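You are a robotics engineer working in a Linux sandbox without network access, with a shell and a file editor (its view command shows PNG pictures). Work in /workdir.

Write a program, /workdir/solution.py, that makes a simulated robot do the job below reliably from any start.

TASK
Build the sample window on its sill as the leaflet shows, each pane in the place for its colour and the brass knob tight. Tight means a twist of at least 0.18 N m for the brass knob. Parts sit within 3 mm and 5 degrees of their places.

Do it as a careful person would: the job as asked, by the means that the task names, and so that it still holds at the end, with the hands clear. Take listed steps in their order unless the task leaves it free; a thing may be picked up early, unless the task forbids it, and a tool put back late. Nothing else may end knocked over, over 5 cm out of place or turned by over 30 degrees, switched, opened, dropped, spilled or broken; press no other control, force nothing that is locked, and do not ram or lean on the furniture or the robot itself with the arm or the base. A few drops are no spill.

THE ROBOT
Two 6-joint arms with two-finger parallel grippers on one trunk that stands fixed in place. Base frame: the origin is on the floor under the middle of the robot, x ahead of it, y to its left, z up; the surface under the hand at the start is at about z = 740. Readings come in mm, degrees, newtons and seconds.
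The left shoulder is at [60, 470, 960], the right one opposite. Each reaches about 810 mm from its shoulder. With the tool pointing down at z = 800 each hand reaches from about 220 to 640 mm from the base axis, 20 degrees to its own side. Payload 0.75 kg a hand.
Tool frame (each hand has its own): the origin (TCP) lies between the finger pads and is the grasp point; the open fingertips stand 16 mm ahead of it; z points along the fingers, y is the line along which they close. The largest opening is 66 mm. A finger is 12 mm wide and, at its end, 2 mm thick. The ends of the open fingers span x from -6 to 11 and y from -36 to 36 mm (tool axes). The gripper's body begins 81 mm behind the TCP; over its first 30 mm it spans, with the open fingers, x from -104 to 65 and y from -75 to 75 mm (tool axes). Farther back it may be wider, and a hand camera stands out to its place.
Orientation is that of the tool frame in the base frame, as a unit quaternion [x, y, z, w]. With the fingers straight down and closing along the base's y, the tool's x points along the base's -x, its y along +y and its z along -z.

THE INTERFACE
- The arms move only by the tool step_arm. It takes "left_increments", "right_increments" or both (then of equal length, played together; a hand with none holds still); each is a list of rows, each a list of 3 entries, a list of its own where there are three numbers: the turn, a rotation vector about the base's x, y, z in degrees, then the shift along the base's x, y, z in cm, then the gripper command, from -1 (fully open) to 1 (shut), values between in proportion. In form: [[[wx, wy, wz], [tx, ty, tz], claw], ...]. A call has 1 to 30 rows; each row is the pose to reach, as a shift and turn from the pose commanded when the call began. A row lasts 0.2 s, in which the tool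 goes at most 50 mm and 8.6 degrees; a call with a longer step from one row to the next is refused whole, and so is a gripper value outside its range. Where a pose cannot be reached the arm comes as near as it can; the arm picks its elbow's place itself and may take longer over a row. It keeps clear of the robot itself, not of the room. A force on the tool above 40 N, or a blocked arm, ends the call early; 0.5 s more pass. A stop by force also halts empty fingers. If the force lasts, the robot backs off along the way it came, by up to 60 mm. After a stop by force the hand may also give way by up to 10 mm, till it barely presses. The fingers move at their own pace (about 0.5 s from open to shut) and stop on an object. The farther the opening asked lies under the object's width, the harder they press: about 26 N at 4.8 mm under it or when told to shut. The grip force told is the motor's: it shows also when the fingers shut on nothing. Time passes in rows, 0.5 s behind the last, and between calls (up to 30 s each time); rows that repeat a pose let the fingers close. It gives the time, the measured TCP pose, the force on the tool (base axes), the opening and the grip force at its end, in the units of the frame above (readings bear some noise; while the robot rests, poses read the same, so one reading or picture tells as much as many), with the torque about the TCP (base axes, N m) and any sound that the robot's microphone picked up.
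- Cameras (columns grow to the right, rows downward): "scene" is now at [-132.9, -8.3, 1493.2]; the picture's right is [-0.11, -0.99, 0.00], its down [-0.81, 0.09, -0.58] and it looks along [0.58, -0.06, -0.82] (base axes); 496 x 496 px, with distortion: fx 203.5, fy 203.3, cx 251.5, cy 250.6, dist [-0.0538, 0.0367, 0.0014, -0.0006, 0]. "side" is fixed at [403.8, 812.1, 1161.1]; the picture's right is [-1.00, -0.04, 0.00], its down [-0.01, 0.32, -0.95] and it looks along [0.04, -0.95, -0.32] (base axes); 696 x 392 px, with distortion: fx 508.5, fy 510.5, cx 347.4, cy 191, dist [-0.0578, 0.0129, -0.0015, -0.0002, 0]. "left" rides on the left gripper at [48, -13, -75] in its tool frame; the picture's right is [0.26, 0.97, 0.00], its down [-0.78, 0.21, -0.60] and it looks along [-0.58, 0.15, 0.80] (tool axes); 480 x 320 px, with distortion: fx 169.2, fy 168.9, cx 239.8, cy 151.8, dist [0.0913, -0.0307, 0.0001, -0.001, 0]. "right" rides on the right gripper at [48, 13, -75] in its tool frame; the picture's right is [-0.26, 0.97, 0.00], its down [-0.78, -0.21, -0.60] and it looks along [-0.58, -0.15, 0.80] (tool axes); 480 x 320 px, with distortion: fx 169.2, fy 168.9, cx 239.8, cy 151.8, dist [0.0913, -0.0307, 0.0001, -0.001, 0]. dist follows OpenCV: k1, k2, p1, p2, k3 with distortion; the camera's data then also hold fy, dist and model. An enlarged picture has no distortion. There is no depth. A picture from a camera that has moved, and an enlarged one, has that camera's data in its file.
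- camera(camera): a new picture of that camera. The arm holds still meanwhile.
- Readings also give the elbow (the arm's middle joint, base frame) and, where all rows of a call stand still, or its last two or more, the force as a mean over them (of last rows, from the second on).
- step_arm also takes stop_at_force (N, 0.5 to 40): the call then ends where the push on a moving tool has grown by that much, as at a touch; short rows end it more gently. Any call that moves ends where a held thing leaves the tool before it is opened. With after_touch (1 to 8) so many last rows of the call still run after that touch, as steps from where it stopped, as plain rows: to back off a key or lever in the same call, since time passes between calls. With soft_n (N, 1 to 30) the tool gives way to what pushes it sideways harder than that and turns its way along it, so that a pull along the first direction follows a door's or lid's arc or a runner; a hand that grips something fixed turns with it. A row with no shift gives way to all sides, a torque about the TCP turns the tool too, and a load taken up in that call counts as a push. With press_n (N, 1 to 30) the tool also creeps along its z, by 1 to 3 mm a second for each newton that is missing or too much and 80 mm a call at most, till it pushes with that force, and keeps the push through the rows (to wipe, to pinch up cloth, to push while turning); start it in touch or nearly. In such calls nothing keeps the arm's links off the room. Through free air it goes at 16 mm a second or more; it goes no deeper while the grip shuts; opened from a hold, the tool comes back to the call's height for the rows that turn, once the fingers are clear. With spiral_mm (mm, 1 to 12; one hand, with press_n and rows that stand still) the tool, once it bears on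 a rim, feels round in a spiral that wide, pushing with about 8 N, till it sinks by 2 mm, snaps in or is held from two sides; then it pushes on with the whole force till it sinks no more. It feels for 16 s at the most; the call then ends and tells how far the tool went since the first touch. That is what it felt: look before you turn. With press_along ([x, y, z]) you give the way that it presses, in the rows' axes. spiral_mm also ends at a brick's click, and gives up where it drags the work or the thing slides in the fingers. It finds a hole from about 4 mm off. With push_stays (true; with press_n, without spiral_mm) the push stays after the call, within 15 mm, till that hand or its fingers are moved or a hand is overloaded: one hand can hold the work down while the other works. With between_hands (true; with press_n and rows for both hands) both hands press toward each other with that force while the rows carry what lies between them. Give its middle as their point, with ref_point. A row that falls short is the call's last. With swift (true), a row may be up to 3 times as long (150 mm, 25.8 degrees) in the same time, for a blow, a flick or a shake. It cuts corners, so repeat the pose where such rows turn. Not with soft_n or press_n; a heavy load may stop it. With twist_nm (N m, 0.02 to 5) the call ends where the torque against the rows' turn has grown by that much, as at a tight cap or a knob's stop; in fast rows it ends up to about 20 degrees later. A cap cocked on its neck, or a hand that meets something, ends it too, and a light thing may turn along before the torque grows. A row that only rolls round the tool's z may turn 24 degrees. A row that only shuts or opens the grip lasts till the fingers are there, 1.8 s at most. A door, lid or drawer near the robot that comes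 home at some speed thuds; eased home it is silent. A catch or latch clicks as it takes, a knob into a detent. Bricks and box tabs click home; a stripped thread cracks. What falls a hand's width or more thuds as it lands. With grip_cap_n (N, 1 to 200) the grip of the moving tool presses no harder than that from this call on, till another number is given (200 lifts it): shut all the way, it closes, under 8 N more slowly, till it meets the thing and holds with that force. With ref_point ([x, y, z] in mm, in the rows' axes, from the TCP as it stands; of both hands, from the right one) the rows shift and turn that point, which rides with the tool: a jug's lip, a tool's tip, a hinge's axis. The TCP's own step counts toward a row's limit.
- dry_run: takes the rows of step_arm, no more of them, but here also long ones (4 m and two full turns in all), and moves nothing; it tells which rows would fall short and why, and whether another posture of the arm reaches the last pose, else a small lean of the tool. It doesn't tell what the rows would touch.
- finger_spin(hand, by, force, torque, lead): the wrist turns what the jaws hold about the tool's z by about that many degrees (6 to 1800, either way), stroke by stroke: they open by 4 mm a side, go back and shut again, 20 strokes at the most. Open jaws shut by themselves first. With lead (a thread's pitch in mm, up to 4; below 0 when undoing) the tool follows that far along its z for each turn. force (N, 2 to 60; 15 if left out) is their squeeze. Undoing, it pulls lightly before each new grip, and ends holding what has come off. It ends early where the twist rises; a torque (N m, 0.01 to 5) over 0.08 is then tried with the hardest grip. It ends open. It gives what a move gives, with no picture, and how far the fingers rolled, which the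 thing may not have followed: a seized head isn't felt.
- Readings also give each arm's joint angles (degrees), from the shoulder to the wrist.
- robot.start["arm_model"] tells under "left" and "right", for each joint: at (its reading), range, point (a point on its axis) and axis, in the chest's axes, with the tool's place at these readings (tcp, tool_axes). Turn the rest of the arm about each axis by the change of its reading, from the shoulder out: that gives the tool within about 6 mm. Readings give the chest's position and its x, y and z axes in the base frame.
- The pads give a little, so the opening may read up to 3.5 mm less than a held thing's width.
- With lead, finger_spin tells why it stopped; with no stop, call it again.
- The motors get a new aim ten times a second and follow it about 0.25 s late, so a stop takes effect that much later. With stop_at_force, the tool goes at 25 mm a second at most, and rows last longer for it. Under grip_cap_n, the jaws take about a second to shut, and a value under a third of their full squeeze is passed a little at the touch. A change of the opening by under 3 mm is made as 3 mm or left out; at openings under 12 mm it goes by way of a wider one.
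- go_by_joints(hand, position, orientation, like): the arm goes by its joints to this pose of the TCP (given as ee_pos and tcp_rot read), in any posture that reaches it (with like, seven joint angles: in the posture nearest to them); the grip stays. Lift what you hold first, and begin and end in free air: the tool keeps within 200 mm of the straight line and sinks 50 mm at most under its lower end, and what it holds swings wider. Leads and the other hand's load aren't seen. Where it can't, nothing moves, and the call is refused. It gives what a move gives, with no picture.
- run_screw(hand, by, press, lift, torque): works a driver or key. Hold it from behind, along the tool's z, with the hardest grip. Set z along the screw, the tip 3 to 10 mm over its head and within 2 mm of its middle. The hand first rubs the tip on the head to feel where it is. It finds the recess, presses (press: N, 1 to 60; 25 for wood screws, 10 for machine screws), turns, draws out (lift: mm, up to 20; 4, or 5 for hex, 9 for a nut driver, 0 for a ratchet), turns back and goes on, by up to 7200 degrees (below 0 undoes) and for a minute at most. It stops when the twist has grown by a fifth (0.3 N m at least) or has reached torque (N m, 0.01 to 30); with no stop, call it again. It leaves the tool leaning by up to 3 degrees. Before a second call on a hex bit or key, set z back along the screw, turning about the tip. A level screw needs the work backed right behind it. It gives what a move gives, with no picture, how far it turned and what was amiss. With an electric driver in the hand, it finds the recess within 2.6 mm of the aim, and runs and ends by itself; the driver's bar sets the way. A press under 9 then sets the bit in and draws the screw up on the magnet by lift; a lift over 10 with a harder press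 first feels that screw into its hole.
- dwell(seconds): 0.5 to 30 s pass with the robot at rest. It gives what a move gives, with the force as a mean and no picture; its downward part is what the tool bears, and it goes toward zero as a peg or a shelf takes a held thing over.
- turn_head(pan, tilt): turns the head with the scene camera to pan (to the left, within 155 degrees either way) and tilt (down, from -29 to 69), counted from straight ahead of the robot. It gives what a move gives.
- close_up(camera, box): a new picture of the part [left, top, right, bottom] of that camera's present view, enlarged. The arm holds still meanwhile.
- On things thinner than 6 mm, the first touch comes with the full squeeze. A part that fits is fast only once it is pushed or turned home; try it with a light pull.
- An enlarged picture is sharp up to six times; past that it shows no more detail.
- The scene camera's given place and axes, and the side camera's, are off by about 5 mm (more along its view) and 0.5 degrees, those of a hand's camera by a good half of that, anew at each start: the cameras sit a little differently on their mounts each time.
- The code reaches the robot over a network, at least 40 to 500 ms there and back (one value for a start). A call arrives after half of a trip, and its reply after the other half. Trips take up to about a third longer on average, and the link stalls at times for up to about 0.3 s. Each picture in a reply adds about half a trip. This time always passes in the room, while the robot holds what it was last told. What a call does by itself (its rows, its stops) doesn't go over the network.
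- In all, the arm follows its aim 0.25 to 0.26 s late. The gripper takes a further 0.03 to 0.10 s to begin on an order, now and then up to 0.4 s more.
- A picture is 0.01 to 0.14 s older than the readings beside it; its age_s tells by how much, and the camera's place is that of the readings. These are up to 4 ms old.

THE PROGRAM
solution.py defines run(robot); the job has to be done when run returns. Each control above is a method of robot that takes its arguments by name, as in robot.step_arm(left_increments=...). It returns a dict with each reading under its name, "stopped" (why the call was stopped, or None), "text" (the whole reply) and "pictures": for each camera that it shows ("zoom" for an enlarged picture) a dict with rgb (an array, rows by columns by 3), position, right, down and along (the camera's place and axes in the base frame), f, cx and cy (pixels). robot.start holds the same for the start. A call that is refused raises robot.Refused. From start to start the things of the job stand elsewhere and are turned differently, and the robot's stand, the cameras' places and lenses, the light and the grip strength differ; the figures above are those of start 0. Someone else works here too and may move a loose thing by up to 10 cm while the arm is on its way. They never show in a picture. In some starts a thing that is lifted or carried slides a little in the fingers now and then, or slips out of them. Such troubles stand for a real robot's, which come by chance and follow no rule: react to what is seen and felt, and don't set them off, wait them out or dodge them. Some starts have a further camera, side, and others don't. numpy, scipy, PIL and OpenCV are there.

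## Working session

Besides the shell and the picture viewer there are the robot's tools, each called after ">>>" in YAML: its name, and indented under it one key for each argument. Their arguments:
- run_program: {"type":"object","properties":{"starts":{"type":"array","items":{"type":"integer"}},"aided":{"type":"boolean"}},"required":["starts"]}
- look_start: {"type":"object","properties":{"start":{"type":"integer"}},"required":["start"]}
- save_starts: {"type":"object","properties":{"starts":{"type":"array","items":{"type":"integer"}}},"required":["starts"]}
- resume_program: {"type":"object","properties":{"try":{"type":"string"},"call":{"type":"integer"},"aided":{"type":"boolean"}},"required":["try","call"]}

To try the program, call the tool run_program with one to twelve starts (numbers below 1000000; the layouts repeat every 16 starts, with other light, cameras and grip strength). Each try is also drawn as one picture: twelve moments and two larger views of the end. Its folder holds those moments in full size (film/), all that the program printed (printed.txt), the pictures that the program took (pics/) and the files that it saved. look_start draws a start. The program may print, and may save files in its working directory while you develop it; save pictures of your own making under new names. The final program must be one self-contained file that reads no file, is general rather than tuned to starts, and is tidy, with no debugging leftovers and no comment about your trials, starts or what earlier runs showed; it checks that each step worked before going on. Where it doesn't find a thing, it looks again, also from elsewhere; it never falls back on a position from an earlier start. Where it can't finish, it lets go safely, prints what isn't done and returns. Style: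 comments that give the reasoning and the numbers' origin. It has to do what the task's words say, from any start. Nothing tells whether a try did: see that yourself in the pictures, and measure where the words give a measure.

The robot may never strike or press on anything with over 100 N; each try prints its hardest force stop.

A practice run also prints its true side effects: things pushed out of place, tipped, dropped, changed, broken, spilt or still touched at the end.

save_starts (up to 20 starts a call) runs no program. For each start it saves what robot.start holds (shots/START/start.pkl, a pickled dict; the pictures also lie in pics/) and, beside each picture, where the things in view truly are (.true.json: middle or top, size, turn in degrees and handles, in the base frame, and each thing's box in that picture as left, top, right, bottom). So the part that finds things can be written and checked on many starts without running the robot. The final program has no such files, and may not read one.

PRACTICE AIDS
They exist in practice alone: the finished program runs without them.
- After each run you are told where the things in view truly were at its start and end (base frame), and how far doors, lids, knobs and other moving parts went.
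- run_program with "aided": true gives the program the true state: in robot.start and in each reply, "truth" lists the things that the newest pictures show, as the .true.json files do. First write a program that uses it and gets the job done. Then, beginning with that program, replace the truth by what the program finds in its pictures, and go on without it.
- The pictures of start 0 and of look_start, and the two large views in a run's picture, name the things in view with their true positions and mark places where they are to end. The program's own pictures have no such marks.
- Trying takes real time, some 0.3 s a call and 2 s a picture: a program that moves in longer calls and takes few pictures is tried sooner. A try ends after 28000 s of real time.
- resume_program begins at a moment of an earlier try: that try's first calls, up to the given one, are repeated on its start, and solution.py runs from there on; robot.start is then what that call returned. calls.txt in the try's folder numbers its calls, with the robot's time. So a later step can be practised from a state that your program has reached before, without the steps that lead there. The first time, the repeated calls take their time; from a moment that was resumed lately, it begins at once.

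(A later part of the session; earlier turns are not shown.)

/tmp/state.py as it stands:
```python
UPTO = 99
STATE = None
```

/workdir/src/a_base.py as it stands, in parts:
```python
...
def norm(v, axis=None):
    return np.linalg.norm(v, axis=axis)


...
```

View /tmp/b.png

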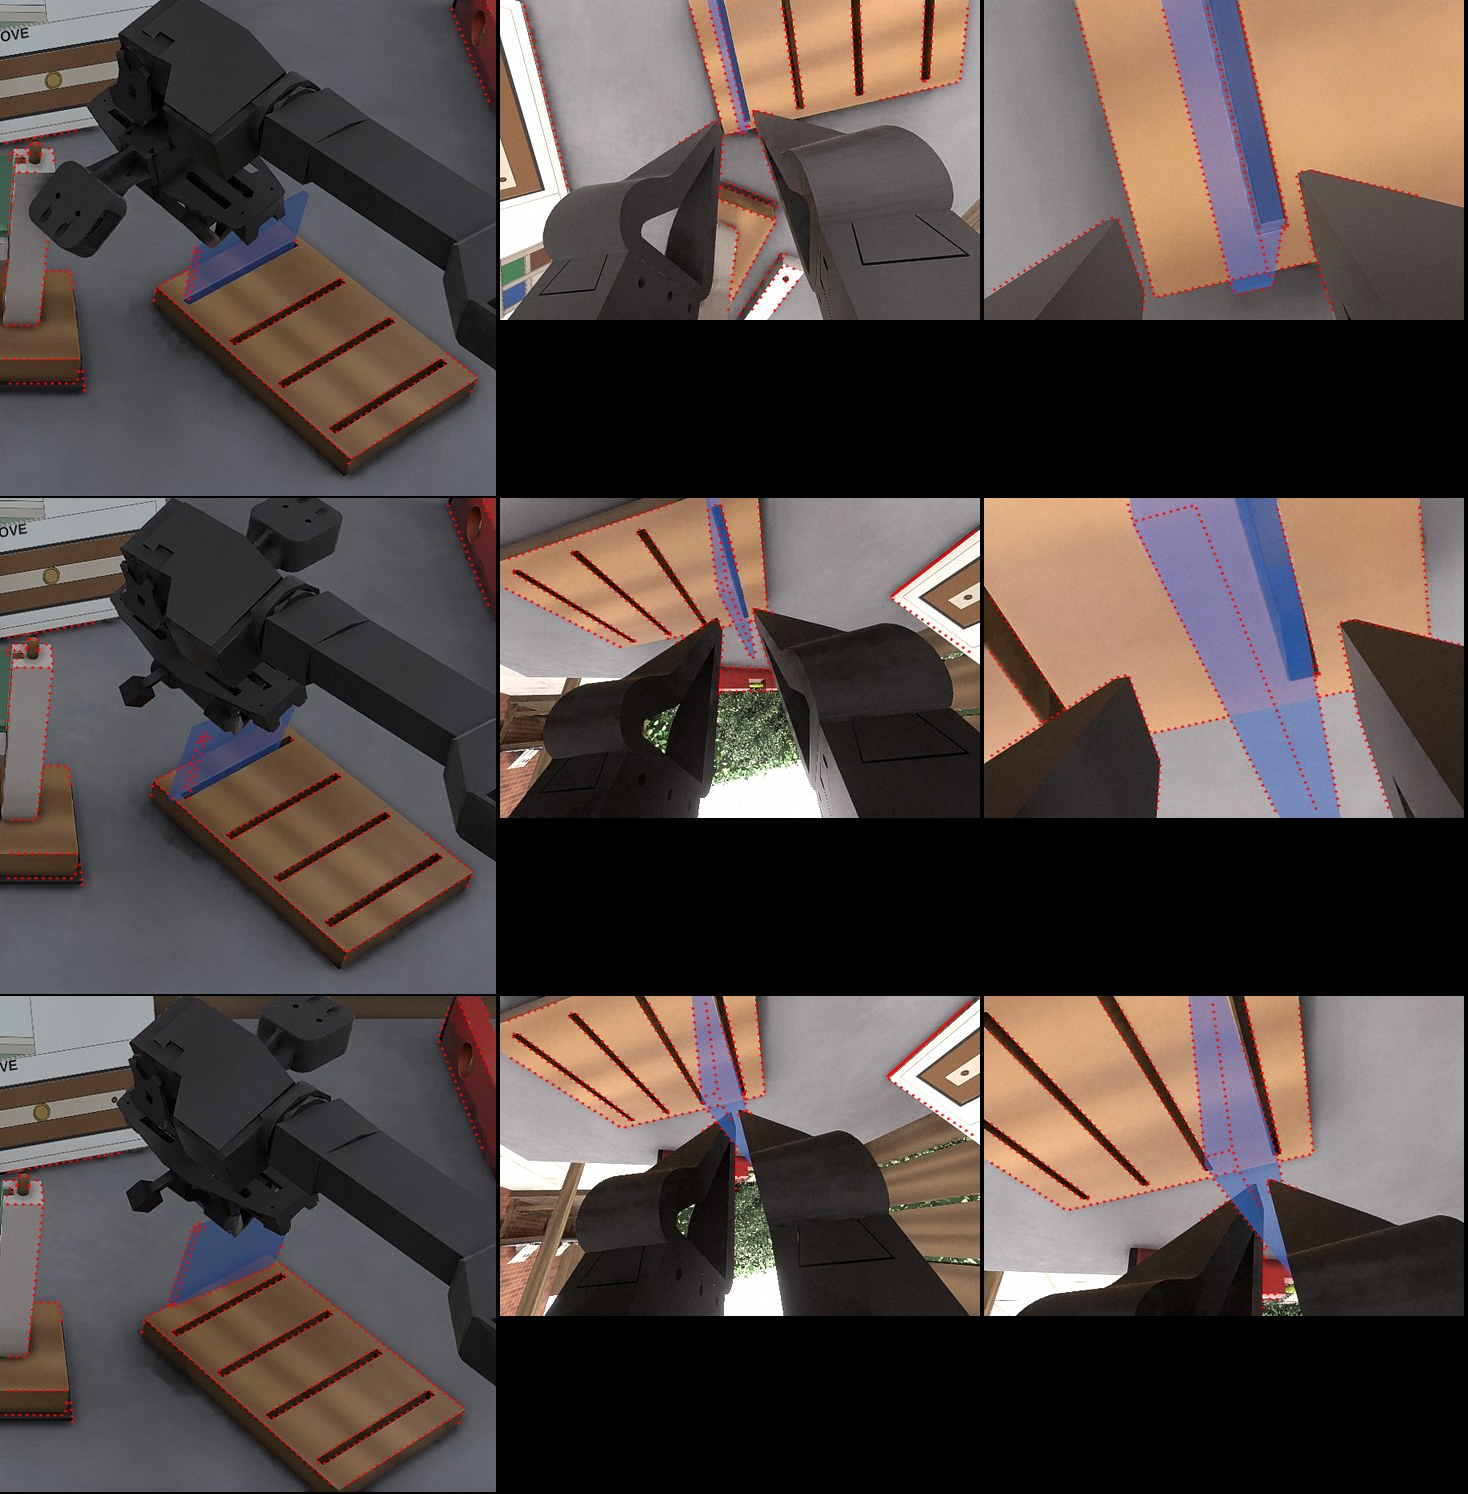

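View /tmp/a.png

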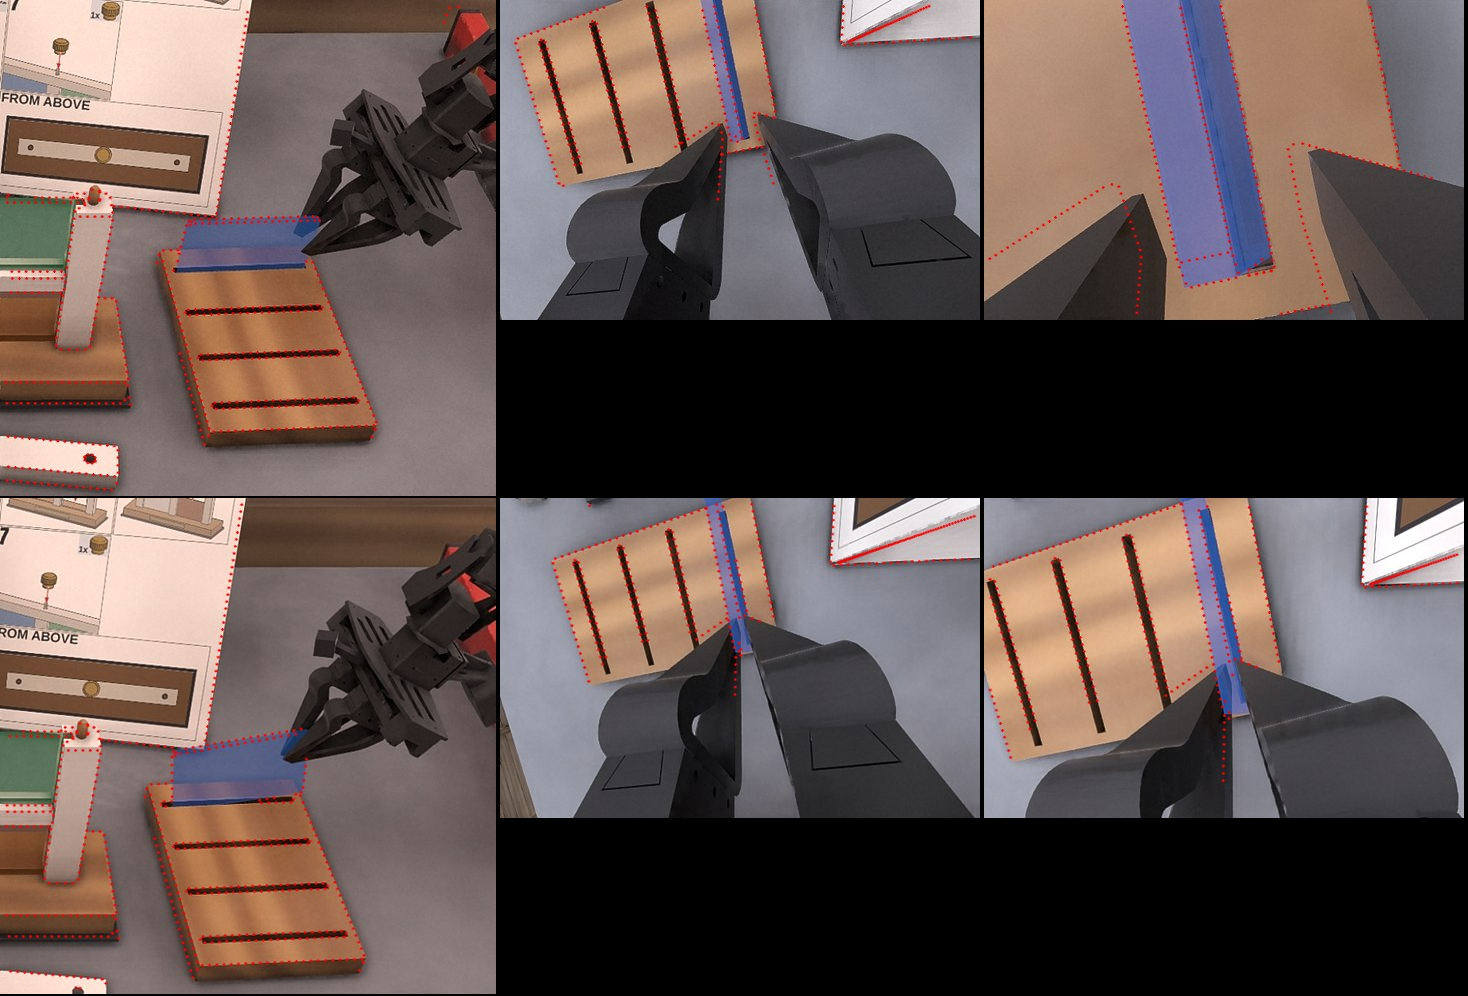

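```bash
cd /workdir; for s in 48 59 44 58; do for h in left right; do echo -n "$s $h: "; grep "  look" runs/029_start$s/printed.txt | sed -n "s/^  look \([0-9]*\) .* $h \([0-9]*\) \([0-9.]*\).*/\1 \3/p" | awk 'NR%5==1{printf "%s:%s ",$1,substr($2,2)}'; echo; done; done; grep "lock" runs/029_start{48,59,58,56}/printed.txt | grep -v block
```

```text
48 left: 9:.92 14:.93 25:.82 30:.86 35:.85 40:.88 45:.90 86:.92 91:.72 96:.73 115:.77 120:.79 125:.77 130:.83 
48 right: 15:.55 20:.34 49:.81 54:.80 59:.21 64:.64 69:.61 74:.33 79:.59 84:.63 134:.30 139:.76 144:.35 149:.54 154:.62 159:.57 164:.42 169:.25 
59 left: 9:.92 14:.94 39:.84 58:.92 63:.69 76:.72 81:.87 86:.95 91:.89 96:.89 101:.78 124:.84 129:.72 144:.96 149:.81 154:.67 159:.68 164:.85 183:.88 188:.74 193:.80 198:.79 
59 right: 15:.84 20:.81 70:.52 101:.82 106:.81 111:.72 116:.80 121:.68 135:.60 140:.70 145:.58 202:.73 207:.70 212:.66 217:.64 222:.75 227:.74 232:.70 237:.91 242:.75 247:.71 
44 left: 9:.86 14:.89 31:.71 36:.85 41:.86 46:.83 51:.89 56:.84 61:.87 66:.86 71:.81 121:.92 126:.79 131:.73 136:.71 141:.72 146:.79 151:.70 156:.71 161:.82 172:.79 217:.93 222:.94 236:.65 241:.71 246:.56 257:.86 262:.77 267:.94 
44 right: 15:.89 20:.91 25:.93 76:.80 81:.80 86:.84 91:.88 96:.80 101:.80 106:.71 111:.67 116:.61 121:.62 166:.90 171:.71 178:.70 183:.85 188:.74 193:.69 198:.91 203:.86 227:.77 232:.73 250:.79 255:.88 
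58 left: 9:.93 14:.93 56:.87 61:.85 66:.82 71:.86 76:.84 81:.80 121:.54 126:.74 131:.72 136:.65 141:.87 
58 right: 15:.87 20:.92 25:.70 43:.89 48:.62 81:.96 86:.85 91:.88 96:.73 101:.68 106:.89 111:.82 116:.70 146:.77 151:.85 156:.81 161:.68 166:.63 171:.63 176:.85 181:.75 186:.93 191:.76 196:.81 201:.90 206:.52 211:.46 216:.51 221:.52 226:.51 231:.52 236:.54 241:.51 246:.53 251:.49 256:.52 
runs/029_start48/printed.txt:   lock left [0.74 0.7  0.74 0.66 0.82 0.82]
runs/029_start48/printed.txt:   lock right [0.85 0.77 0.73 0.69 0.8  0.71]
runs/029_start59/printed.txt:   lock left [0.83 0.87 0.8  0.73 0.86 0.82]
runs/029_start59/printed.txt:   lock right [0.84 0.78 0.85 0.7  0.79 0.72]
runs/029_start58/printed.txt:   lock left [0.7  0.75 0.83 0.85 0.75 0.9 ]
runs/029_start58/printed.txt:   lock right [0.76 0.72 0.76 0.81 0.74 0.81]
runs/029_start56/printed.txt:   lock left [0.74 0.79 0.78 0.71 0.85 0.84]
runs/029_start56/printed.txt:   lock right [0.85 0.8  0.83 0.8  0.84 0.81]
```

```bash
cd /workdir; awk '/^== 16/{p=1} p' runs/029_start56/printed.txt | grep -v "search\|^  look\|^$" | head -60 | cut -c1-220; awk '/^== 16/{p=1} p' runs/029_start56/printed.txt | grep -B3 "   left \[" | cut -c1-260
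```

```text
== 16 (call 781, 1361 s)
rail R w28 at(20,4) tilt 40 az 86 camup seat cost 4.0
   width 27.0 32.6 off [-0.39 -0.68  0.83  0.01  0.05 -0.01]
      seen 0.75 [ -0.39 -24.09  36.73  -0.4  -23.14  37.15  -0.4  -22.19  37.57] tilt [-0.18 -0.2   0.44] hand [ 0.08 -0.04  0.16 -0.24 -0.19 -0.17] [1.3, 1.4, -0.3]
   q [ 24.86  52.14  31.63  40.29  78.   110.18] fall 0
     swoop [-1.05  0.09  4.12 -1.06 -0.58  4.94 -1.06 -1.26  5.76]
      seen 0.74 [-0.49  0.79  5.51 -0.5  -0.11  6.08 -0.5  -1.01  6.65] tilt [-0.18 -0.26 -0.42] hand [ 0.08 -0.09  0.49 -0.26 -0.24 -0.25] [32.1, 15.3, 2.4]
     swoop [ 0.53  0.61  5.88  0.53  0.3   5.55  0.53 -0.01  5.22]
      seen 0.74 [0.73 0.71 6.6  0.73 0.38 6.17 0.72 0.05 5.75] tilt [ 0.29  0.2  -0.15] hand [ 0.05 -0.11  0.63 -0.23 -0.26 -0.2 ] [32.3, 15.2, 2.7]
     swoop [0.46 0.45 0.06 0.46 0.39 0.3  0.46 0.33 0.55]
      seen 0.74 [ 1.16 -0.74 -5.08  1.16 -0.51 -4.59  1.16 -0.27 -4.1 ] tilt [-0.09 -0.23  0.11] hand [ 0.1  -0.06  0.32 -0.23 -0.14 -0.2 ] [32.5, 15.4, 2.3]
      seen 0.75 [ -0.6    1.01 -13.36  -0.6    0.18 -12.46  -0.61  -0.65 -11.56] tilt [ 0.08 -0.42 -0.38] hand [ 0.05 -0.06  0.29 -0.2  -0.11 -0.16] [-1.7, -0.1, -1.4]
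      seen 0.74 [ -0.73   3.   -17.7   -0.85   1.76 -22.94  -0.96   0.53 -28.17] tilt [ 0.14  2.42 -0.58] hand [ 0.83 -0.1   0.53 -0.27 -2.23 -0.22] [1.3, 0.4, 2.1]
   let go at [12.3   7.06  1.83]
   left [ 0.02  1.61  7.88 -0.14  3.14 -0.65]
SETBACK the rail has not gone home
rail R w28 at(40,4) tilt 43 az 90 camdn seat cost 6.5
   width 27.0 33.4 off [-0.1  -0.43  0.24 -0.1  -0.07  0.11]
      seen 0.76 [ -0.07 -19.18  33.47  -0.07 -19.63  33.79  -0.07 -20.07  34.11] tilt [-0.19 -0.15 -0.21] hand [-0.05 -0.    0.11  0.02 -0.   -0.06] [22.7, 9.3, 4.7]
   q [ 23.52  49.26  34.89  40.41  78.25 -70.51] fall 0
     swoop [-0.48 -0.09  4.34 -0.48 -0.31  4.05 -0.48 -0.52  3.76]
      seen 0.76 [ 0.85  0.27  5.22  0.85 -0.07  4.94  0.84 -0.41  4.66] tilt [-0.57  0.13 -0.16] hand [-0.52 -0.    0.55  0.11  0.   -0.12] [33.0, 14.0, 2.6]
     swoop [-0.88 -0.37  4.55 -0.88 -0.47  5.08 -0.88 -0.58  5.61]
      seen 0.76 [-0.45 -0.46  5.14 -0.45 -0.64  5.68 -0.46 -0.83  6.21] tilt [ 0.05 -0.25 -0.09] hand [-0.7  -0.01  0.72  0.12 -0.01 -0.15] [30.8, 14.0, 3.7]
     swoop [-0.93  0.25  4.23 -0.93  0.51  3.76 -0.93  0.78  3.29]
     swoop [-0.53  1.73 -1.18 -0.53  1.28 -1.02 -0.53  0.82 -0.87]
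     swoop [1.16 2.45 0.72 1.16 2.47 1.02 1.16 2.49 1.32]
     swoop [-2.47 -0.25  3.38 -2.47 -0.65  3.21 -2.47 -1.04  3.04]
     swoop [ 0.35 -0.55  1.97  0.35 -0.37  2.    0.35 -0.18  2.03]
      seen 0.76 [  0.     0.48 -12.79  -0.    -0.05 -12.49  -0.    -0.59 -12.19] tilt [-0.62 -0.14 -0.25] hand [-0.72  0.01  0.74  0.12 -0.13 -0.23] [5.8, 1.9, 5.5]
      seen 0.76 [ -1.39   1.21  -9.75  -1.39   0.76 -10.04  -1.39   0.31 -10.33] tilt [-0.42  0.14 -0.21] hand [-0.12  0.03  0.35  0.26 -0.1  -0.38] [-14.5, -5.9, -5.1]
      seen 0.76 [ -3.2    3.19 -15.11  -3.38   1.75 -21.67  -3.56   0.31 -28.22] tilt [ 0.23  3.03 -0.67] hand [-0.47 -0.06  0.33  0.05  2.18 -0.45] [18.0, 5.7, 5.4]
   let go at [14.89  8.33  1.78]
   left [-0.07  0.98  8.06  0.03  3.07 -0.55]
SETBACK the rail has not gone home
rail R w28 at(40,4) tilt 53 az 90 camup seat cost 9.8
   width 27.0 33.5 off [-1.94 -1.82 -0.08  0.13 -0.11 -0.15]
      seen 0.73 [ -1.   -21.13  44.3   -1.   -21.4   44.61  -1.   -21.67  44.92] tilt [ 0.53 -0.14 -0.13] hand [-0.18 -0.03 -0.13  0.24  0.03  0.22] [-15.9, -5.9, -6.5]
   q [20.44 45.17 49.93 53.45 69.94 97.09] fall 0
     swoop [ 0.   -0.05  4.54  0.   -0.01  4.66  0.    0.03  4.78]
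      seen 0.71 [1.1  0.37 3.33 1.1  0.22 3.35 1.1  0.06 3.37] tilt [-0.28 -0.01 -0.07] hand [ 0.12 -0.01  0.07  0.12 -0.07  0.06] [5.4, 1.1, 4.5]
     swoop [0.18 0.49 5.29 0.18 0.29 5.29 0.18 0.09 5.3 ]
      seen 0.72 [0.71 0.73 4.01 0.71 0.44 4.06 0.71 0.15 4.11] tilt [-0.02 -0.02 -0.13] hand [ 0.15 -0.02  0.12  0.08 -0.09  0.04] [5.3, 1.1, 4.5]
     swoop [-1.02  0.14 -0.08 -1.02  0.09 -0.09 -1.02  0.04 -0.11]
     swoop [-2.41 -0.85 -0.31 -2.41 -0.82  0.01 -2.41 -0.79  0.33]
     swoop [ 1.02 -0.31  2.15  1.02 -0.44  2.63  1.02 -0.57  3.1 ]
     swoop [-0.68 -0.64  2.01 -0.68 -0.84  1.81 -0.68 -1.04  1.61]
     swoop [ 1.   -1.71  0.33  1.   -1.68  0.19  1.   -1.66  0.04]
     swoop [ 0.42 -0.63 -0.71  0.42 -0.74 -0.46  0.42 -0.85 -0.21]
      seen 0.74 [ -0.73   3.   -17.7   -0.85   1.76 -22.94  -0.96   0.53 -28.17] tilt [ 0.14  2.42 -0.58] hand [ 0.83 -0.1   0.53 -0.27 -2.23 -0.22] [1.3, 0.4, 2.1]
   let go at [12.3   7.06  1.83]
  look 226 (#840) 0.6s s r r blue 9 0.24, far stile 49 0.87, first bar 51 0.95, mullion 37 0.68, near stile 55 0.77, pane block 281 0.61, post block 7 0.90, rail 378 0.84, right 72 0.89, second bar 54 0.89, sill 779 0.81
   left [ 0.02  1.61  7.88 -0.14  3.14 -0.65]
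--
      seen 0.76 [ -3.2    3.19 -15.11  -3.38   1.75 -21.67  -3.56   0.31 -28.22] tilt [ 0.23  3.03 -0.67] hand [-0.47 -0.06  0.33  0.05  2.18 -0.45] [18.0, 5.7, 5.4]
   let go at [14.89  8.33  1.78]
  look 244 (#911) 0.4s s r r blue 7 0.24, far stile 49 0.83, first bar 51 0.94, mullion 38 0.76, near stile 54 0.84, pane block 31 0.46, post block 56 0.90, rail 330 0.84, right 85 0.93, second bar 54 0.91, sill 732 0.81
   left [-0.07  0.98  8.06  0.03  3.07 -0.55]
```

```bash
cd /workdir; cat > dev/seatstats.py <<'P'
import re,glob,sys,numpy as np
np.set_printoptions(precision=2,suppress=True,linewidth=200)
def nums(s): return np.array([float(x) for x in s.split()])
rows=[]
for f in sorted(sum((glob.glob(a+'/printed.txt') for a in sys.argv[1:]),[])):
    cur=None;name=None
    for l in open(f):
        m=re.match(r'(\w[\w ]*?) ([LR]) w\d+ at\((-?\d+),(-?\d+)\)',l)
        if m: name=m.group(1).split()[-1]; at=m.group(3)
        m=re.match(r'   q \[(.*)\] fall (\S+)',l)
        if m: cur=dict(f=f[5:16],name=name,at=at,q=nums(m.group(1)),fall=float(m.group(2)),sw=[],miss=0,go=None,hand=None,F=0); rows.append(cur)
        if cur is None: continue
        m=re.match(r'     swoop \[(.*)\]',l)
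        if m: cur['sw'].append(nums(m.group(1)).reshape(-1,3))
        if 'MISSED' in l: cur['miss']+=1
        m=re.match(r'      seen.*\] \[(.*)\]',l)
        if m: cur['F']=max(cur['F'],np.linalg.norm(nums(m.group(1).replace(',',' '))))
        m=re.match(r'   let go at \[(.*)\]',l)
        if m: cur['go']=nums(m.group(1)).max()-cur['fall']; cur=None
for lo,hi in ((0,33),(33,37),(37,42),(42,50),(50,60),(60,180)):
    R=[r for r in rows if lo<=r['q'][2]<hi]
    if not R: continue
    e=np.concatenate([[np.abs(s[:,:2]).max() for s in r['sw'][2:]] for r in R])
    print(lo,hi,len(R),'swoops %.1f'%np.mean([len(r['sw']) for r in R]),'missed %.2f'%np.mean([r['miss'] for r in R]),'median err %.2f'%np.median(e),'F %.0f'%np.mean([r['F'] for r in R]))
go=np.array([r['go'] for r in rows if r['go'] is not None]); print('let go over fall',np.percentile(go,[0,5,50,90,95]),np.sort(go)[-8:])
for r in rows:
    if r['miss'] or len(r['sw'])>9: print(r['f'],r['name'],r['at'],r['q'].round(),len(r['sw']),r['miss'])
P
python3 dev/seatstats.py 'runs/029*' 'runs/027_start3[78]' 'runs/027_start4[0-3]'; awk '/^== 16/{p=1} p' runs/029_start58/printed.txt | grep -v "search\|^  look\|^$" | awk '/^knob/{p=1} p' | head -24 | cut -c1-200
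```

```text
0 33 17 swoops 5.2 missed 0.29 median err 0.84 F 31
33 37 12 swoops 5.8 missed 0.25 median err 0.98 F 28
37 42 31 swoops 4.7 missed 0.00 median err 0.81 F 26
42 50 31 swoops 4.4 missed 0.03 median err 0.90 F 19
50 60 39 swoops 4.6 missed 0.21 median err 0.77 F 12
60 180 35 swoops 4.4 missed 0.06 median err 0.71 F 10
let go over fall [-7.86 -3.54 -0.28  1.57  2.41] [ 2.48  2.59  2.93  4.63  5.35 12.3  14.58 14.89]
027_start40 mullion 0 [  48.   48.   65.  -52.   43. -102.] 11 2
027_start40 bar -16 [ -29.   57.   36.  -53.   63. -103.] 8 1
029_start44 stile 0 [ -23.   51.   32.  -21.   90. -115.] 11 1
029_start45 bar 0 [ 47.  42.  47.  10.  83. 142.] 13 1
029_start46 bar 0 [ 48.  50.  34.  16.  85. 139.] 11 2
029_start48 bar 0 [ -35.   54.   29.  -20.   84. -125.] 4 1
029_start50 bar 0 [ -37.   38.   55.  -12.   83. -127.] 12 2
029_start58 knob 0 [53. 37. 51. -6. 74.  4.] 23 6
029_start59 green 0 [ 37.  54.  32.  40.  66. 118.] 14 3
knob R w27 at(0,20) tilt 20 az -31 camdn seat cost 0.5
   width 29.1 26.0 off [-0.14  1.36 -0.08 -0.07  0.02 -0.12]
      seen 0.46 [ -0.54 -21.56  32.32] tilt [ 1.07 -0.19 -1.03] hand [-0.56 -0.24  1.66  0.77  1.05 -1.12] [-3.1, -5.6, -5.0]
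   q [53.48 37.4  50.64 -6.38 74.44  3.51] fall 0
     swoop [0.15 0.07 2.34]
      seen 0.44 [0.3  0.3  2.36] tilt [-0.03  0.16 -0.13] hand [-0.6  -0.17  1.7   0.78  1.03 -1.28] [-6.1, -8.5, 1.9]
     swoop [0.16 0.17 4.68]
      seen 0.43 [0.26 0.04 4.16] tilt [-0.1   0.13 -0.37] hand [-0.63 -0.12  1.61  0.76  0.93 -1.36] [-3.7, -7.5, 0.1]
     swoop [-0.06 -0.93  2.85]
     swoop [-0.91  1.35  2.36]
     swoop [ 0.19 -0.03  3.29]
     swoop [-0.08 -0.12  2.47]
   SHIFTED sill 0.56 0.83 [-0.27 -0.09  0.08 -0.63 -0.34 -0.3 ]
      seen 0.43 [-1.2   0.31  1.82] tilt [-0.5  -1.48 -0.05] hand [-0.13 -0.03  1.17  0.6   0.67 -1.45] [9.7, 13.4, 16.4]
      seen 0.42 [-1.28  0.45  1.74] tilt [-0.29 -1.87 -0.08] hand [ 0.05 -0.07  1.05  0.71  0.78 -1.56] [9.7, 13.1, 16.5]
   MISSED
   SHIFTED sill 0.62 0.84 [0.06 0.01 0.01 0.51 0.36 0.29]
      seen 0.44 [-1.53  1.45  8.97] tilt [ 0.37  1.93 -0.62] hand [ 0.65  0.28 -0.3   1.1  -0.23 -1.81] [-2.6, -5.8, -3.5]
     swoop [0.34 0.02 3.02]
     swoop [-0.17  0.67  3.  ]
     swoop [-0.37  0.63  2.5 ]
      seen 0.42 [-2.38  1.17 -0.06] tilt [ 0.73 -1.18  0.02] hand [ 0.87  0.57 -0.32  1.84 -0.09 -1.95] [11.3, 12.4, 14.5]
   SHIFTED sill 0.59 0.84 [-0.36 -0.05  0.15 -0.51 -0.56 -0.34]
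      seen 0.42 [-0.77 -0.01  0.74] tilt [ 1.12 -2.25  0.01] hand [ 0.64  0.48  0.16  2.06 -0.31 -2.34] [9.3, 12.9, 16.7]
```

```bash
cd /workdir; grep -n "width\|^fetch\|^knob\|slipped" runs/029_start58/printed.txt | sed -n '1,6p;$p' | cut -c1-150; grep -B1 "^   width 29.1" runs/029_start58/printed.txt | cut -c1-100;  awk '/^knob/{p=1} p' runs/029_start58/printed.txt | grep "look" | head -16 | cut -c1-24 | tr '\n' ' '; awk '/^== 01/{p=1} /^== 05/{p=0} p' runs/029_start58/printed.txt | grep "look\|SETB\|width" | cut -c1-24 | tr '\n' ' '; grep -h -A12 "^knob\|^fetch knob" runs/02[79]*/printed.txt | grep "   width" | awk '{printf "%s ",$2}'
```

```text
50:fetch knob R w27 at(0,20) tilt 25 az 46 camdn [ 260. -100.]
57:   width 27.0 26.2 off [ 0.24 -0.62 -0.22 -0.09  0.03 -0.14]
61:SETBACK the knob slipped out of the right hand
82:fetch knob R w27 at(0,20) tilt 10 az 1 camdn [ 290. -260.]
89:   width 27.6 25.4 off [ 0.33  1.1  -0.24 -0.29  0.01  0.32]
105:   width 23.2 26.2 off [-0.99  0.96  0.36 -0.33 -0.11  0.04]
421:   width 29.1 26.0 off [-0.14  1.36 -0.08 -0.07  0.02 -0.12]
  look 203 (#749) 0.3s s r r far stile 6 0.90, knob 124 0.33, pane block 146 0.78, right 112 0.91, s
   width 29.1 26.0 off [-0.14  1.36 -0.08 -0.07  0.02 -0.12]
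  look 200 (#744) 0.2s s   look 201 (#744) 0.2s s   look 202 (#749) 0.2s s   look 203 (#749) 0.3s s   look 204 (#755) 0.2s s   look 205 (#755) 0.2s s   look 206 (#760) 0.5s s   look 207 (#760) 0.5s s   look 208 (#767) 0.3s s   look 209 (#767) 0.3s s   look 210 (#773) 0.2s s   look 211 (#773) 0.3s s   look 212 (#786) 0.5s s   look 213 (#786) 0.6s s   look 214 (#786) 0.6s s   look 215 (#791) 0.2s s   look 21 (#52) 0.1s s r   look 22 (#52) 0.3s s r   look 23 (#57) 0.2s s r   look 24 (#57) 0.4s s r    width 27.0 26.2 off [   look 25 (#63) 0.2s s r   look 26 (#63) 0.2s s r SETBACK the knob slipped   look 27 (#71) 0.1s s s   look 28 (#71) 0.2s s s   look 29 (#71) 0.1s s s   look 30 (#71) 0.2s s s   look 31 (#71) 0.1s s s   look 32 (#71) 0.2s s s   look 33 (#71) 0.1s s s   look 34 (#71) 0.3s s s   look 35 (#71) 0.1s s s   look 36 (#71) 0.2s s s   look 37 (#71) 0.1s s s   look 38 (#71) 0.2s s s   look 39 (#71) 0.2s s s   look 40 (#76) 0.3s s r   look 41 (#76) 0.4s s r   look 42 (#81) 0.2s s r   look 43 (#81) 0.4s s r    width 27.6 25.4 off [   look 44 (#87) 0.4s s r   look 45 (#87) 0.6s s r   look 46 (#91) 0.3s s r   look 47 (#91) 0.3s s r   look 48 (#95) 0.2s s r   look 49 (#95) 0.2s s r   look 50 (#103) 0.3s s    look 51 (#103) 0.3s s  26.9 27.0 27.4 27.0 26.9 27.1 27.4 27.0 26.9 27.3 27.2 27.4 27.3 26.9 27.4 27.0 26.8 27.0 27.6 29.1 27.3 
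```

```bash
cd /workdir; ls; ls dev; wc -l src/*; free -m; cat dev/mk.sh dev/build.sh dev/t_a.py dev/devtools.py
```

```text
__pycache__
dev
pics
runs
shots
solution.py
src
start0
arm0.py
bench.py
bfit.py
build.sh
bundle.py
calls.py
devtools.py
ed.py
findtest.py
fitsurv.py
geo.py
kin.py
knob.py
layouts.py
lib.py
locktest.py
looks.py
mk.sh
mkbench.py
mont.py
off.py
p.sh
plantest.py
resets.py
seatstats.py
shares.py
src_027
surv.py
t_a.py
t_b.py
t_c.py
t_d.py
t_j.py
t_k.py
t_k2.py
t_k3.py
t_k4.py
t_survey.py
tr.py
v.sh
vis0.py
x0.py
   142 src/a_base.py
   138 src/b_shapes.py
   183 src/c_edges.py
   197 src/d_world.py
   205 src/e_rig.py
   284 src/f_find.py
   467 src/g_plan.py
   493 src/h_job.py
  2109 total
               total        used        free      shared  buff/cache   available
Mem:            3984         379        3344          13         510        3605
Swap:              0           0           0
#!/bin/bash
# usage: mk.sh tail upto [state.pkl]
cd /workdir; python3 - "$2" "$3" > /tmp/state.py <<'P'
import sys,zlib,base64,pickle
print('UPTO =',sys.argv[1])
if sys.argv[2]:
    b=open(sys.argv[2],'rb').read(); print('STATE =',repr(base64.b64encode(zlib.compress(b)).decode())); print('call',pickle.loads(b)['call'],file=sys.stderr)
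else: print('STATE = None')
P
dev/build.sh dev/devtools.py dev/layouts.py /tmp/state.py $1
#!/bin/bash
# usage: build.sh tail-file...
cd /workdir; cat src/[a-y]_*.py "$@" > solution.py; python3 -m py_compile solution.py && wc -l solution.py

import traceback
def run(robot):
    tap = Tap(robot); TAP[0] = tap
    try:
        if STATE: job = load_state(tap, STATE)
        else:
            job = Job(tap); job.at = 0
        for k, step in enumerate(job.steps()):
            if k < job.at: continue
            if k >= UPTO: break
            job.at = k; save_state(job, tap, '%02d' % k); job.attempt(*step)
        save_state(job, tap, 'end')
    except Exception: traceback.print_exc(file=__import__('sys').stdout)
    dump(tap); print('\n' * 3000)
# ---- development only
import pickle, copy, time, os
np.set_printoptions(precision=2, suppress=True, linewidth=200)
class Tap:
    def __init__(s, robot):
        s._r = robot; s.start = robot.start; s.Refused = robot.Refused; s.calls = []; s.n = 0
    def __getattr__(s, k):
        f = getattr(s._r, k)
        def call(**a):
            r = f(**a); s.n += 1
            s.calls.append((k, a, {x: v for x, v in r.items() if x != 'pictures'}))
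            extra = [x for x in r.get('text', '').split('\n') if x and not x.startswith(('left_', 'right_', 'clock', 'chest', 'head pan', 'left joints allow', 'right joints allow', 'stops so far'))] if k not in ('close_up', 'camera') else []
            if extra or r.get('stopped'): print('   #%d' % s.n, k, r.get('stopped'), extra)
            return r
        return call
LOOKS = []
def overlay(world, p, scale=1):
    cam = world.camera(p['camera'], p['joints'])[0]; sc = world.scene(p)
    im = cv2.resize(p['rgb'], None, fx=scale, fy=scale, interpolation=cv2.INTER_CUBIC).copy()
    e = visible_edges(p, cam, sc, set(world.carrier) | set(SIDES))
    for u in e['pixel']: cv2.circle(im, tuple(np.round(((u + .5) * scale - .5) * 8).astype(int).tolist()), 6, (255, 0, 0), -1, cv2.LINE_AA, 3)
    return im
_absorb = World.absorb
TAP = [None]
def absorb(self, pictures, names=None):
    before = copy.deepcopy({k: v.corners if k == 'table' else v for k, v in self.__dict__.items()}); t = time.process_time()
    out = _absorb(self, pictures, names)
    t = time.process_time() - t
    if TAP[0] is not None:
        n = len(LOOKS); LOOKS.append(dict(before=before, pictures=pictures, names=names, call=TAP[0].n, out=out))
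        print('  look %d (#%d) %.1fs' % (n, TAP[0].n, t), ' '.join(p['camera'][0] for p in pictures), ', '.join('%s %d %.2f' % (k, *v) for k, v in sorted(out.items())))
        ims = [overlay(self, p) for p in pictures]; H = max(i.shape[0] for i in ims)
        cv2.imwrite('look%03d.jpg' % n, np.hstack([np.pad(i, ((0, H - i.shape[0]), (0, 4), (0, 0))) for i in ims])[..., ::-1], [1, 88])
    return out
World.absorb = absorb
def dump(tap, extra=None):
    pickle.dump(dict(calls=tap.calls, looks=LOOKS, start=tap.start, extra=extra), open('log.pkl', 'wb'))
def at(x, y, z, yaw): return frame((x, y, z)) @ turn('z', yaw * DEG)
def from_truth(world, things):
    kind = {'window mullion': ('mullion', 768), 'frosted pane': ('frosted', 781), 'bronze pane': ('bronze', 781), 'tinted pane': ('blue', 781), 'solar pane': ('green', 781), 'head rail': ('rail', 749), 'brass knob': ('knob', 740), 'post block': ('post block', 768), 'window sill': ('sill', 770), 'pane block': ('pane block', 760)}
    stiles = ['near stile', 'far stile']; bars = ['first bar', 'second bar']
    for t in sorted(things, key=lambda t: t['centre'][0]):
        if t['name'] == 'window stile': n, z = stiles.pop(0), 768
        elif t['name'] == 'glazing bar': n, z = bars.pop(0), 748
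        elif t['name'] in kind: n, z = kind[t['name']]
        else: continue
        world.put(n, None, at(*t['centre'][:2], z, t['yaw']), spread((3, 3, .5), (.2, .2, 2)))
def desc(hand,g,pose):
    T=pose@g.pose; c=apply(g.pose,(0,0,PAD))
    return '%s w%d at(%d,%d) tilt %d az %d cam%s'%(hand[0].upper(),g.width,round(c[0]),round(c[2]),round(np.degrees(np.arccos(np.clip(-T[2,2],-1,1)))),round(np.degrees(np.arctan2(T[1,2],T[0,2]))),'up' if T[2,0]>.05 else 'dn' if T[2,0]<-.05 else '')
def which_layout(truth):
    c={t['name']:t['centre'] for t in truth}
    return min(LAY,key=lambda k:sum(norm(np.array(c[n][:2])-LAY[k][i][:2]) for i,n in enumerate(('window sill','post block','pane block')) if n in c))
def save_state(job, tap, label):
    d = dict(table=job.world.table.corners, seated={k: vars(v) for k, v in job.seats.items()}, world={k: v for k, v in job.world.__dict__.items() if k != 'table'}, rig={k: v for k, v in job.rig.__dict__.items() if k not in ('robot', 'world', 'reply')},
             job={k: v for k, v in job.__dict__.items() if k not in ('robot', 'rig', 'world', 'planner', 'finder', 'seats')}, call=tap.n)
    d['rig']['lenses'] = {c: dict(p, rgb=np.broadcast_to(np.uint8(0), p['rgb'].shape).shape) for c, p in d['rig']['lenses'].items()}
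    pickle.dump(d, open('state_%s.pkl' % label.replace(' ', '_'), 'wb')); print('== %s (call %d, %.0f s)' % (label, tap.n, job.rig.reply['clock']))
def load_state(tap, blob):
    import base64, zlib
    d = pickle.loads(zlib.decompress(base64.b64decode(blob))); job = Job.__new__(Job); rig = Rig.__new__(Rig); w = World(); w.__dict__.update(d['world'])
    rig.__dict__.update(d['rig']); rig.lenses = {c: dict(p, rgb=np.zeros(p['rgb'], np.uint8)) for c, p in rig.lenses.items()}
    rig.robot, rig.world = tap, w; job.__dict__.update(d['job']); job.robot, job.rig, job.world, job.planner = tap, rig, w, Planner(w); job.finder = Finder(w); w.table = Solid(d['table'], 'table'); job.seats = {k: Seat.__new__(Seat) for k in d['seated']}; [vars(job.seats[k]).update(v) for k, v in d['seated'].items()]; tap.n = d['call']
    rig.read(tap.dwell(seconds=.5)); return job
```

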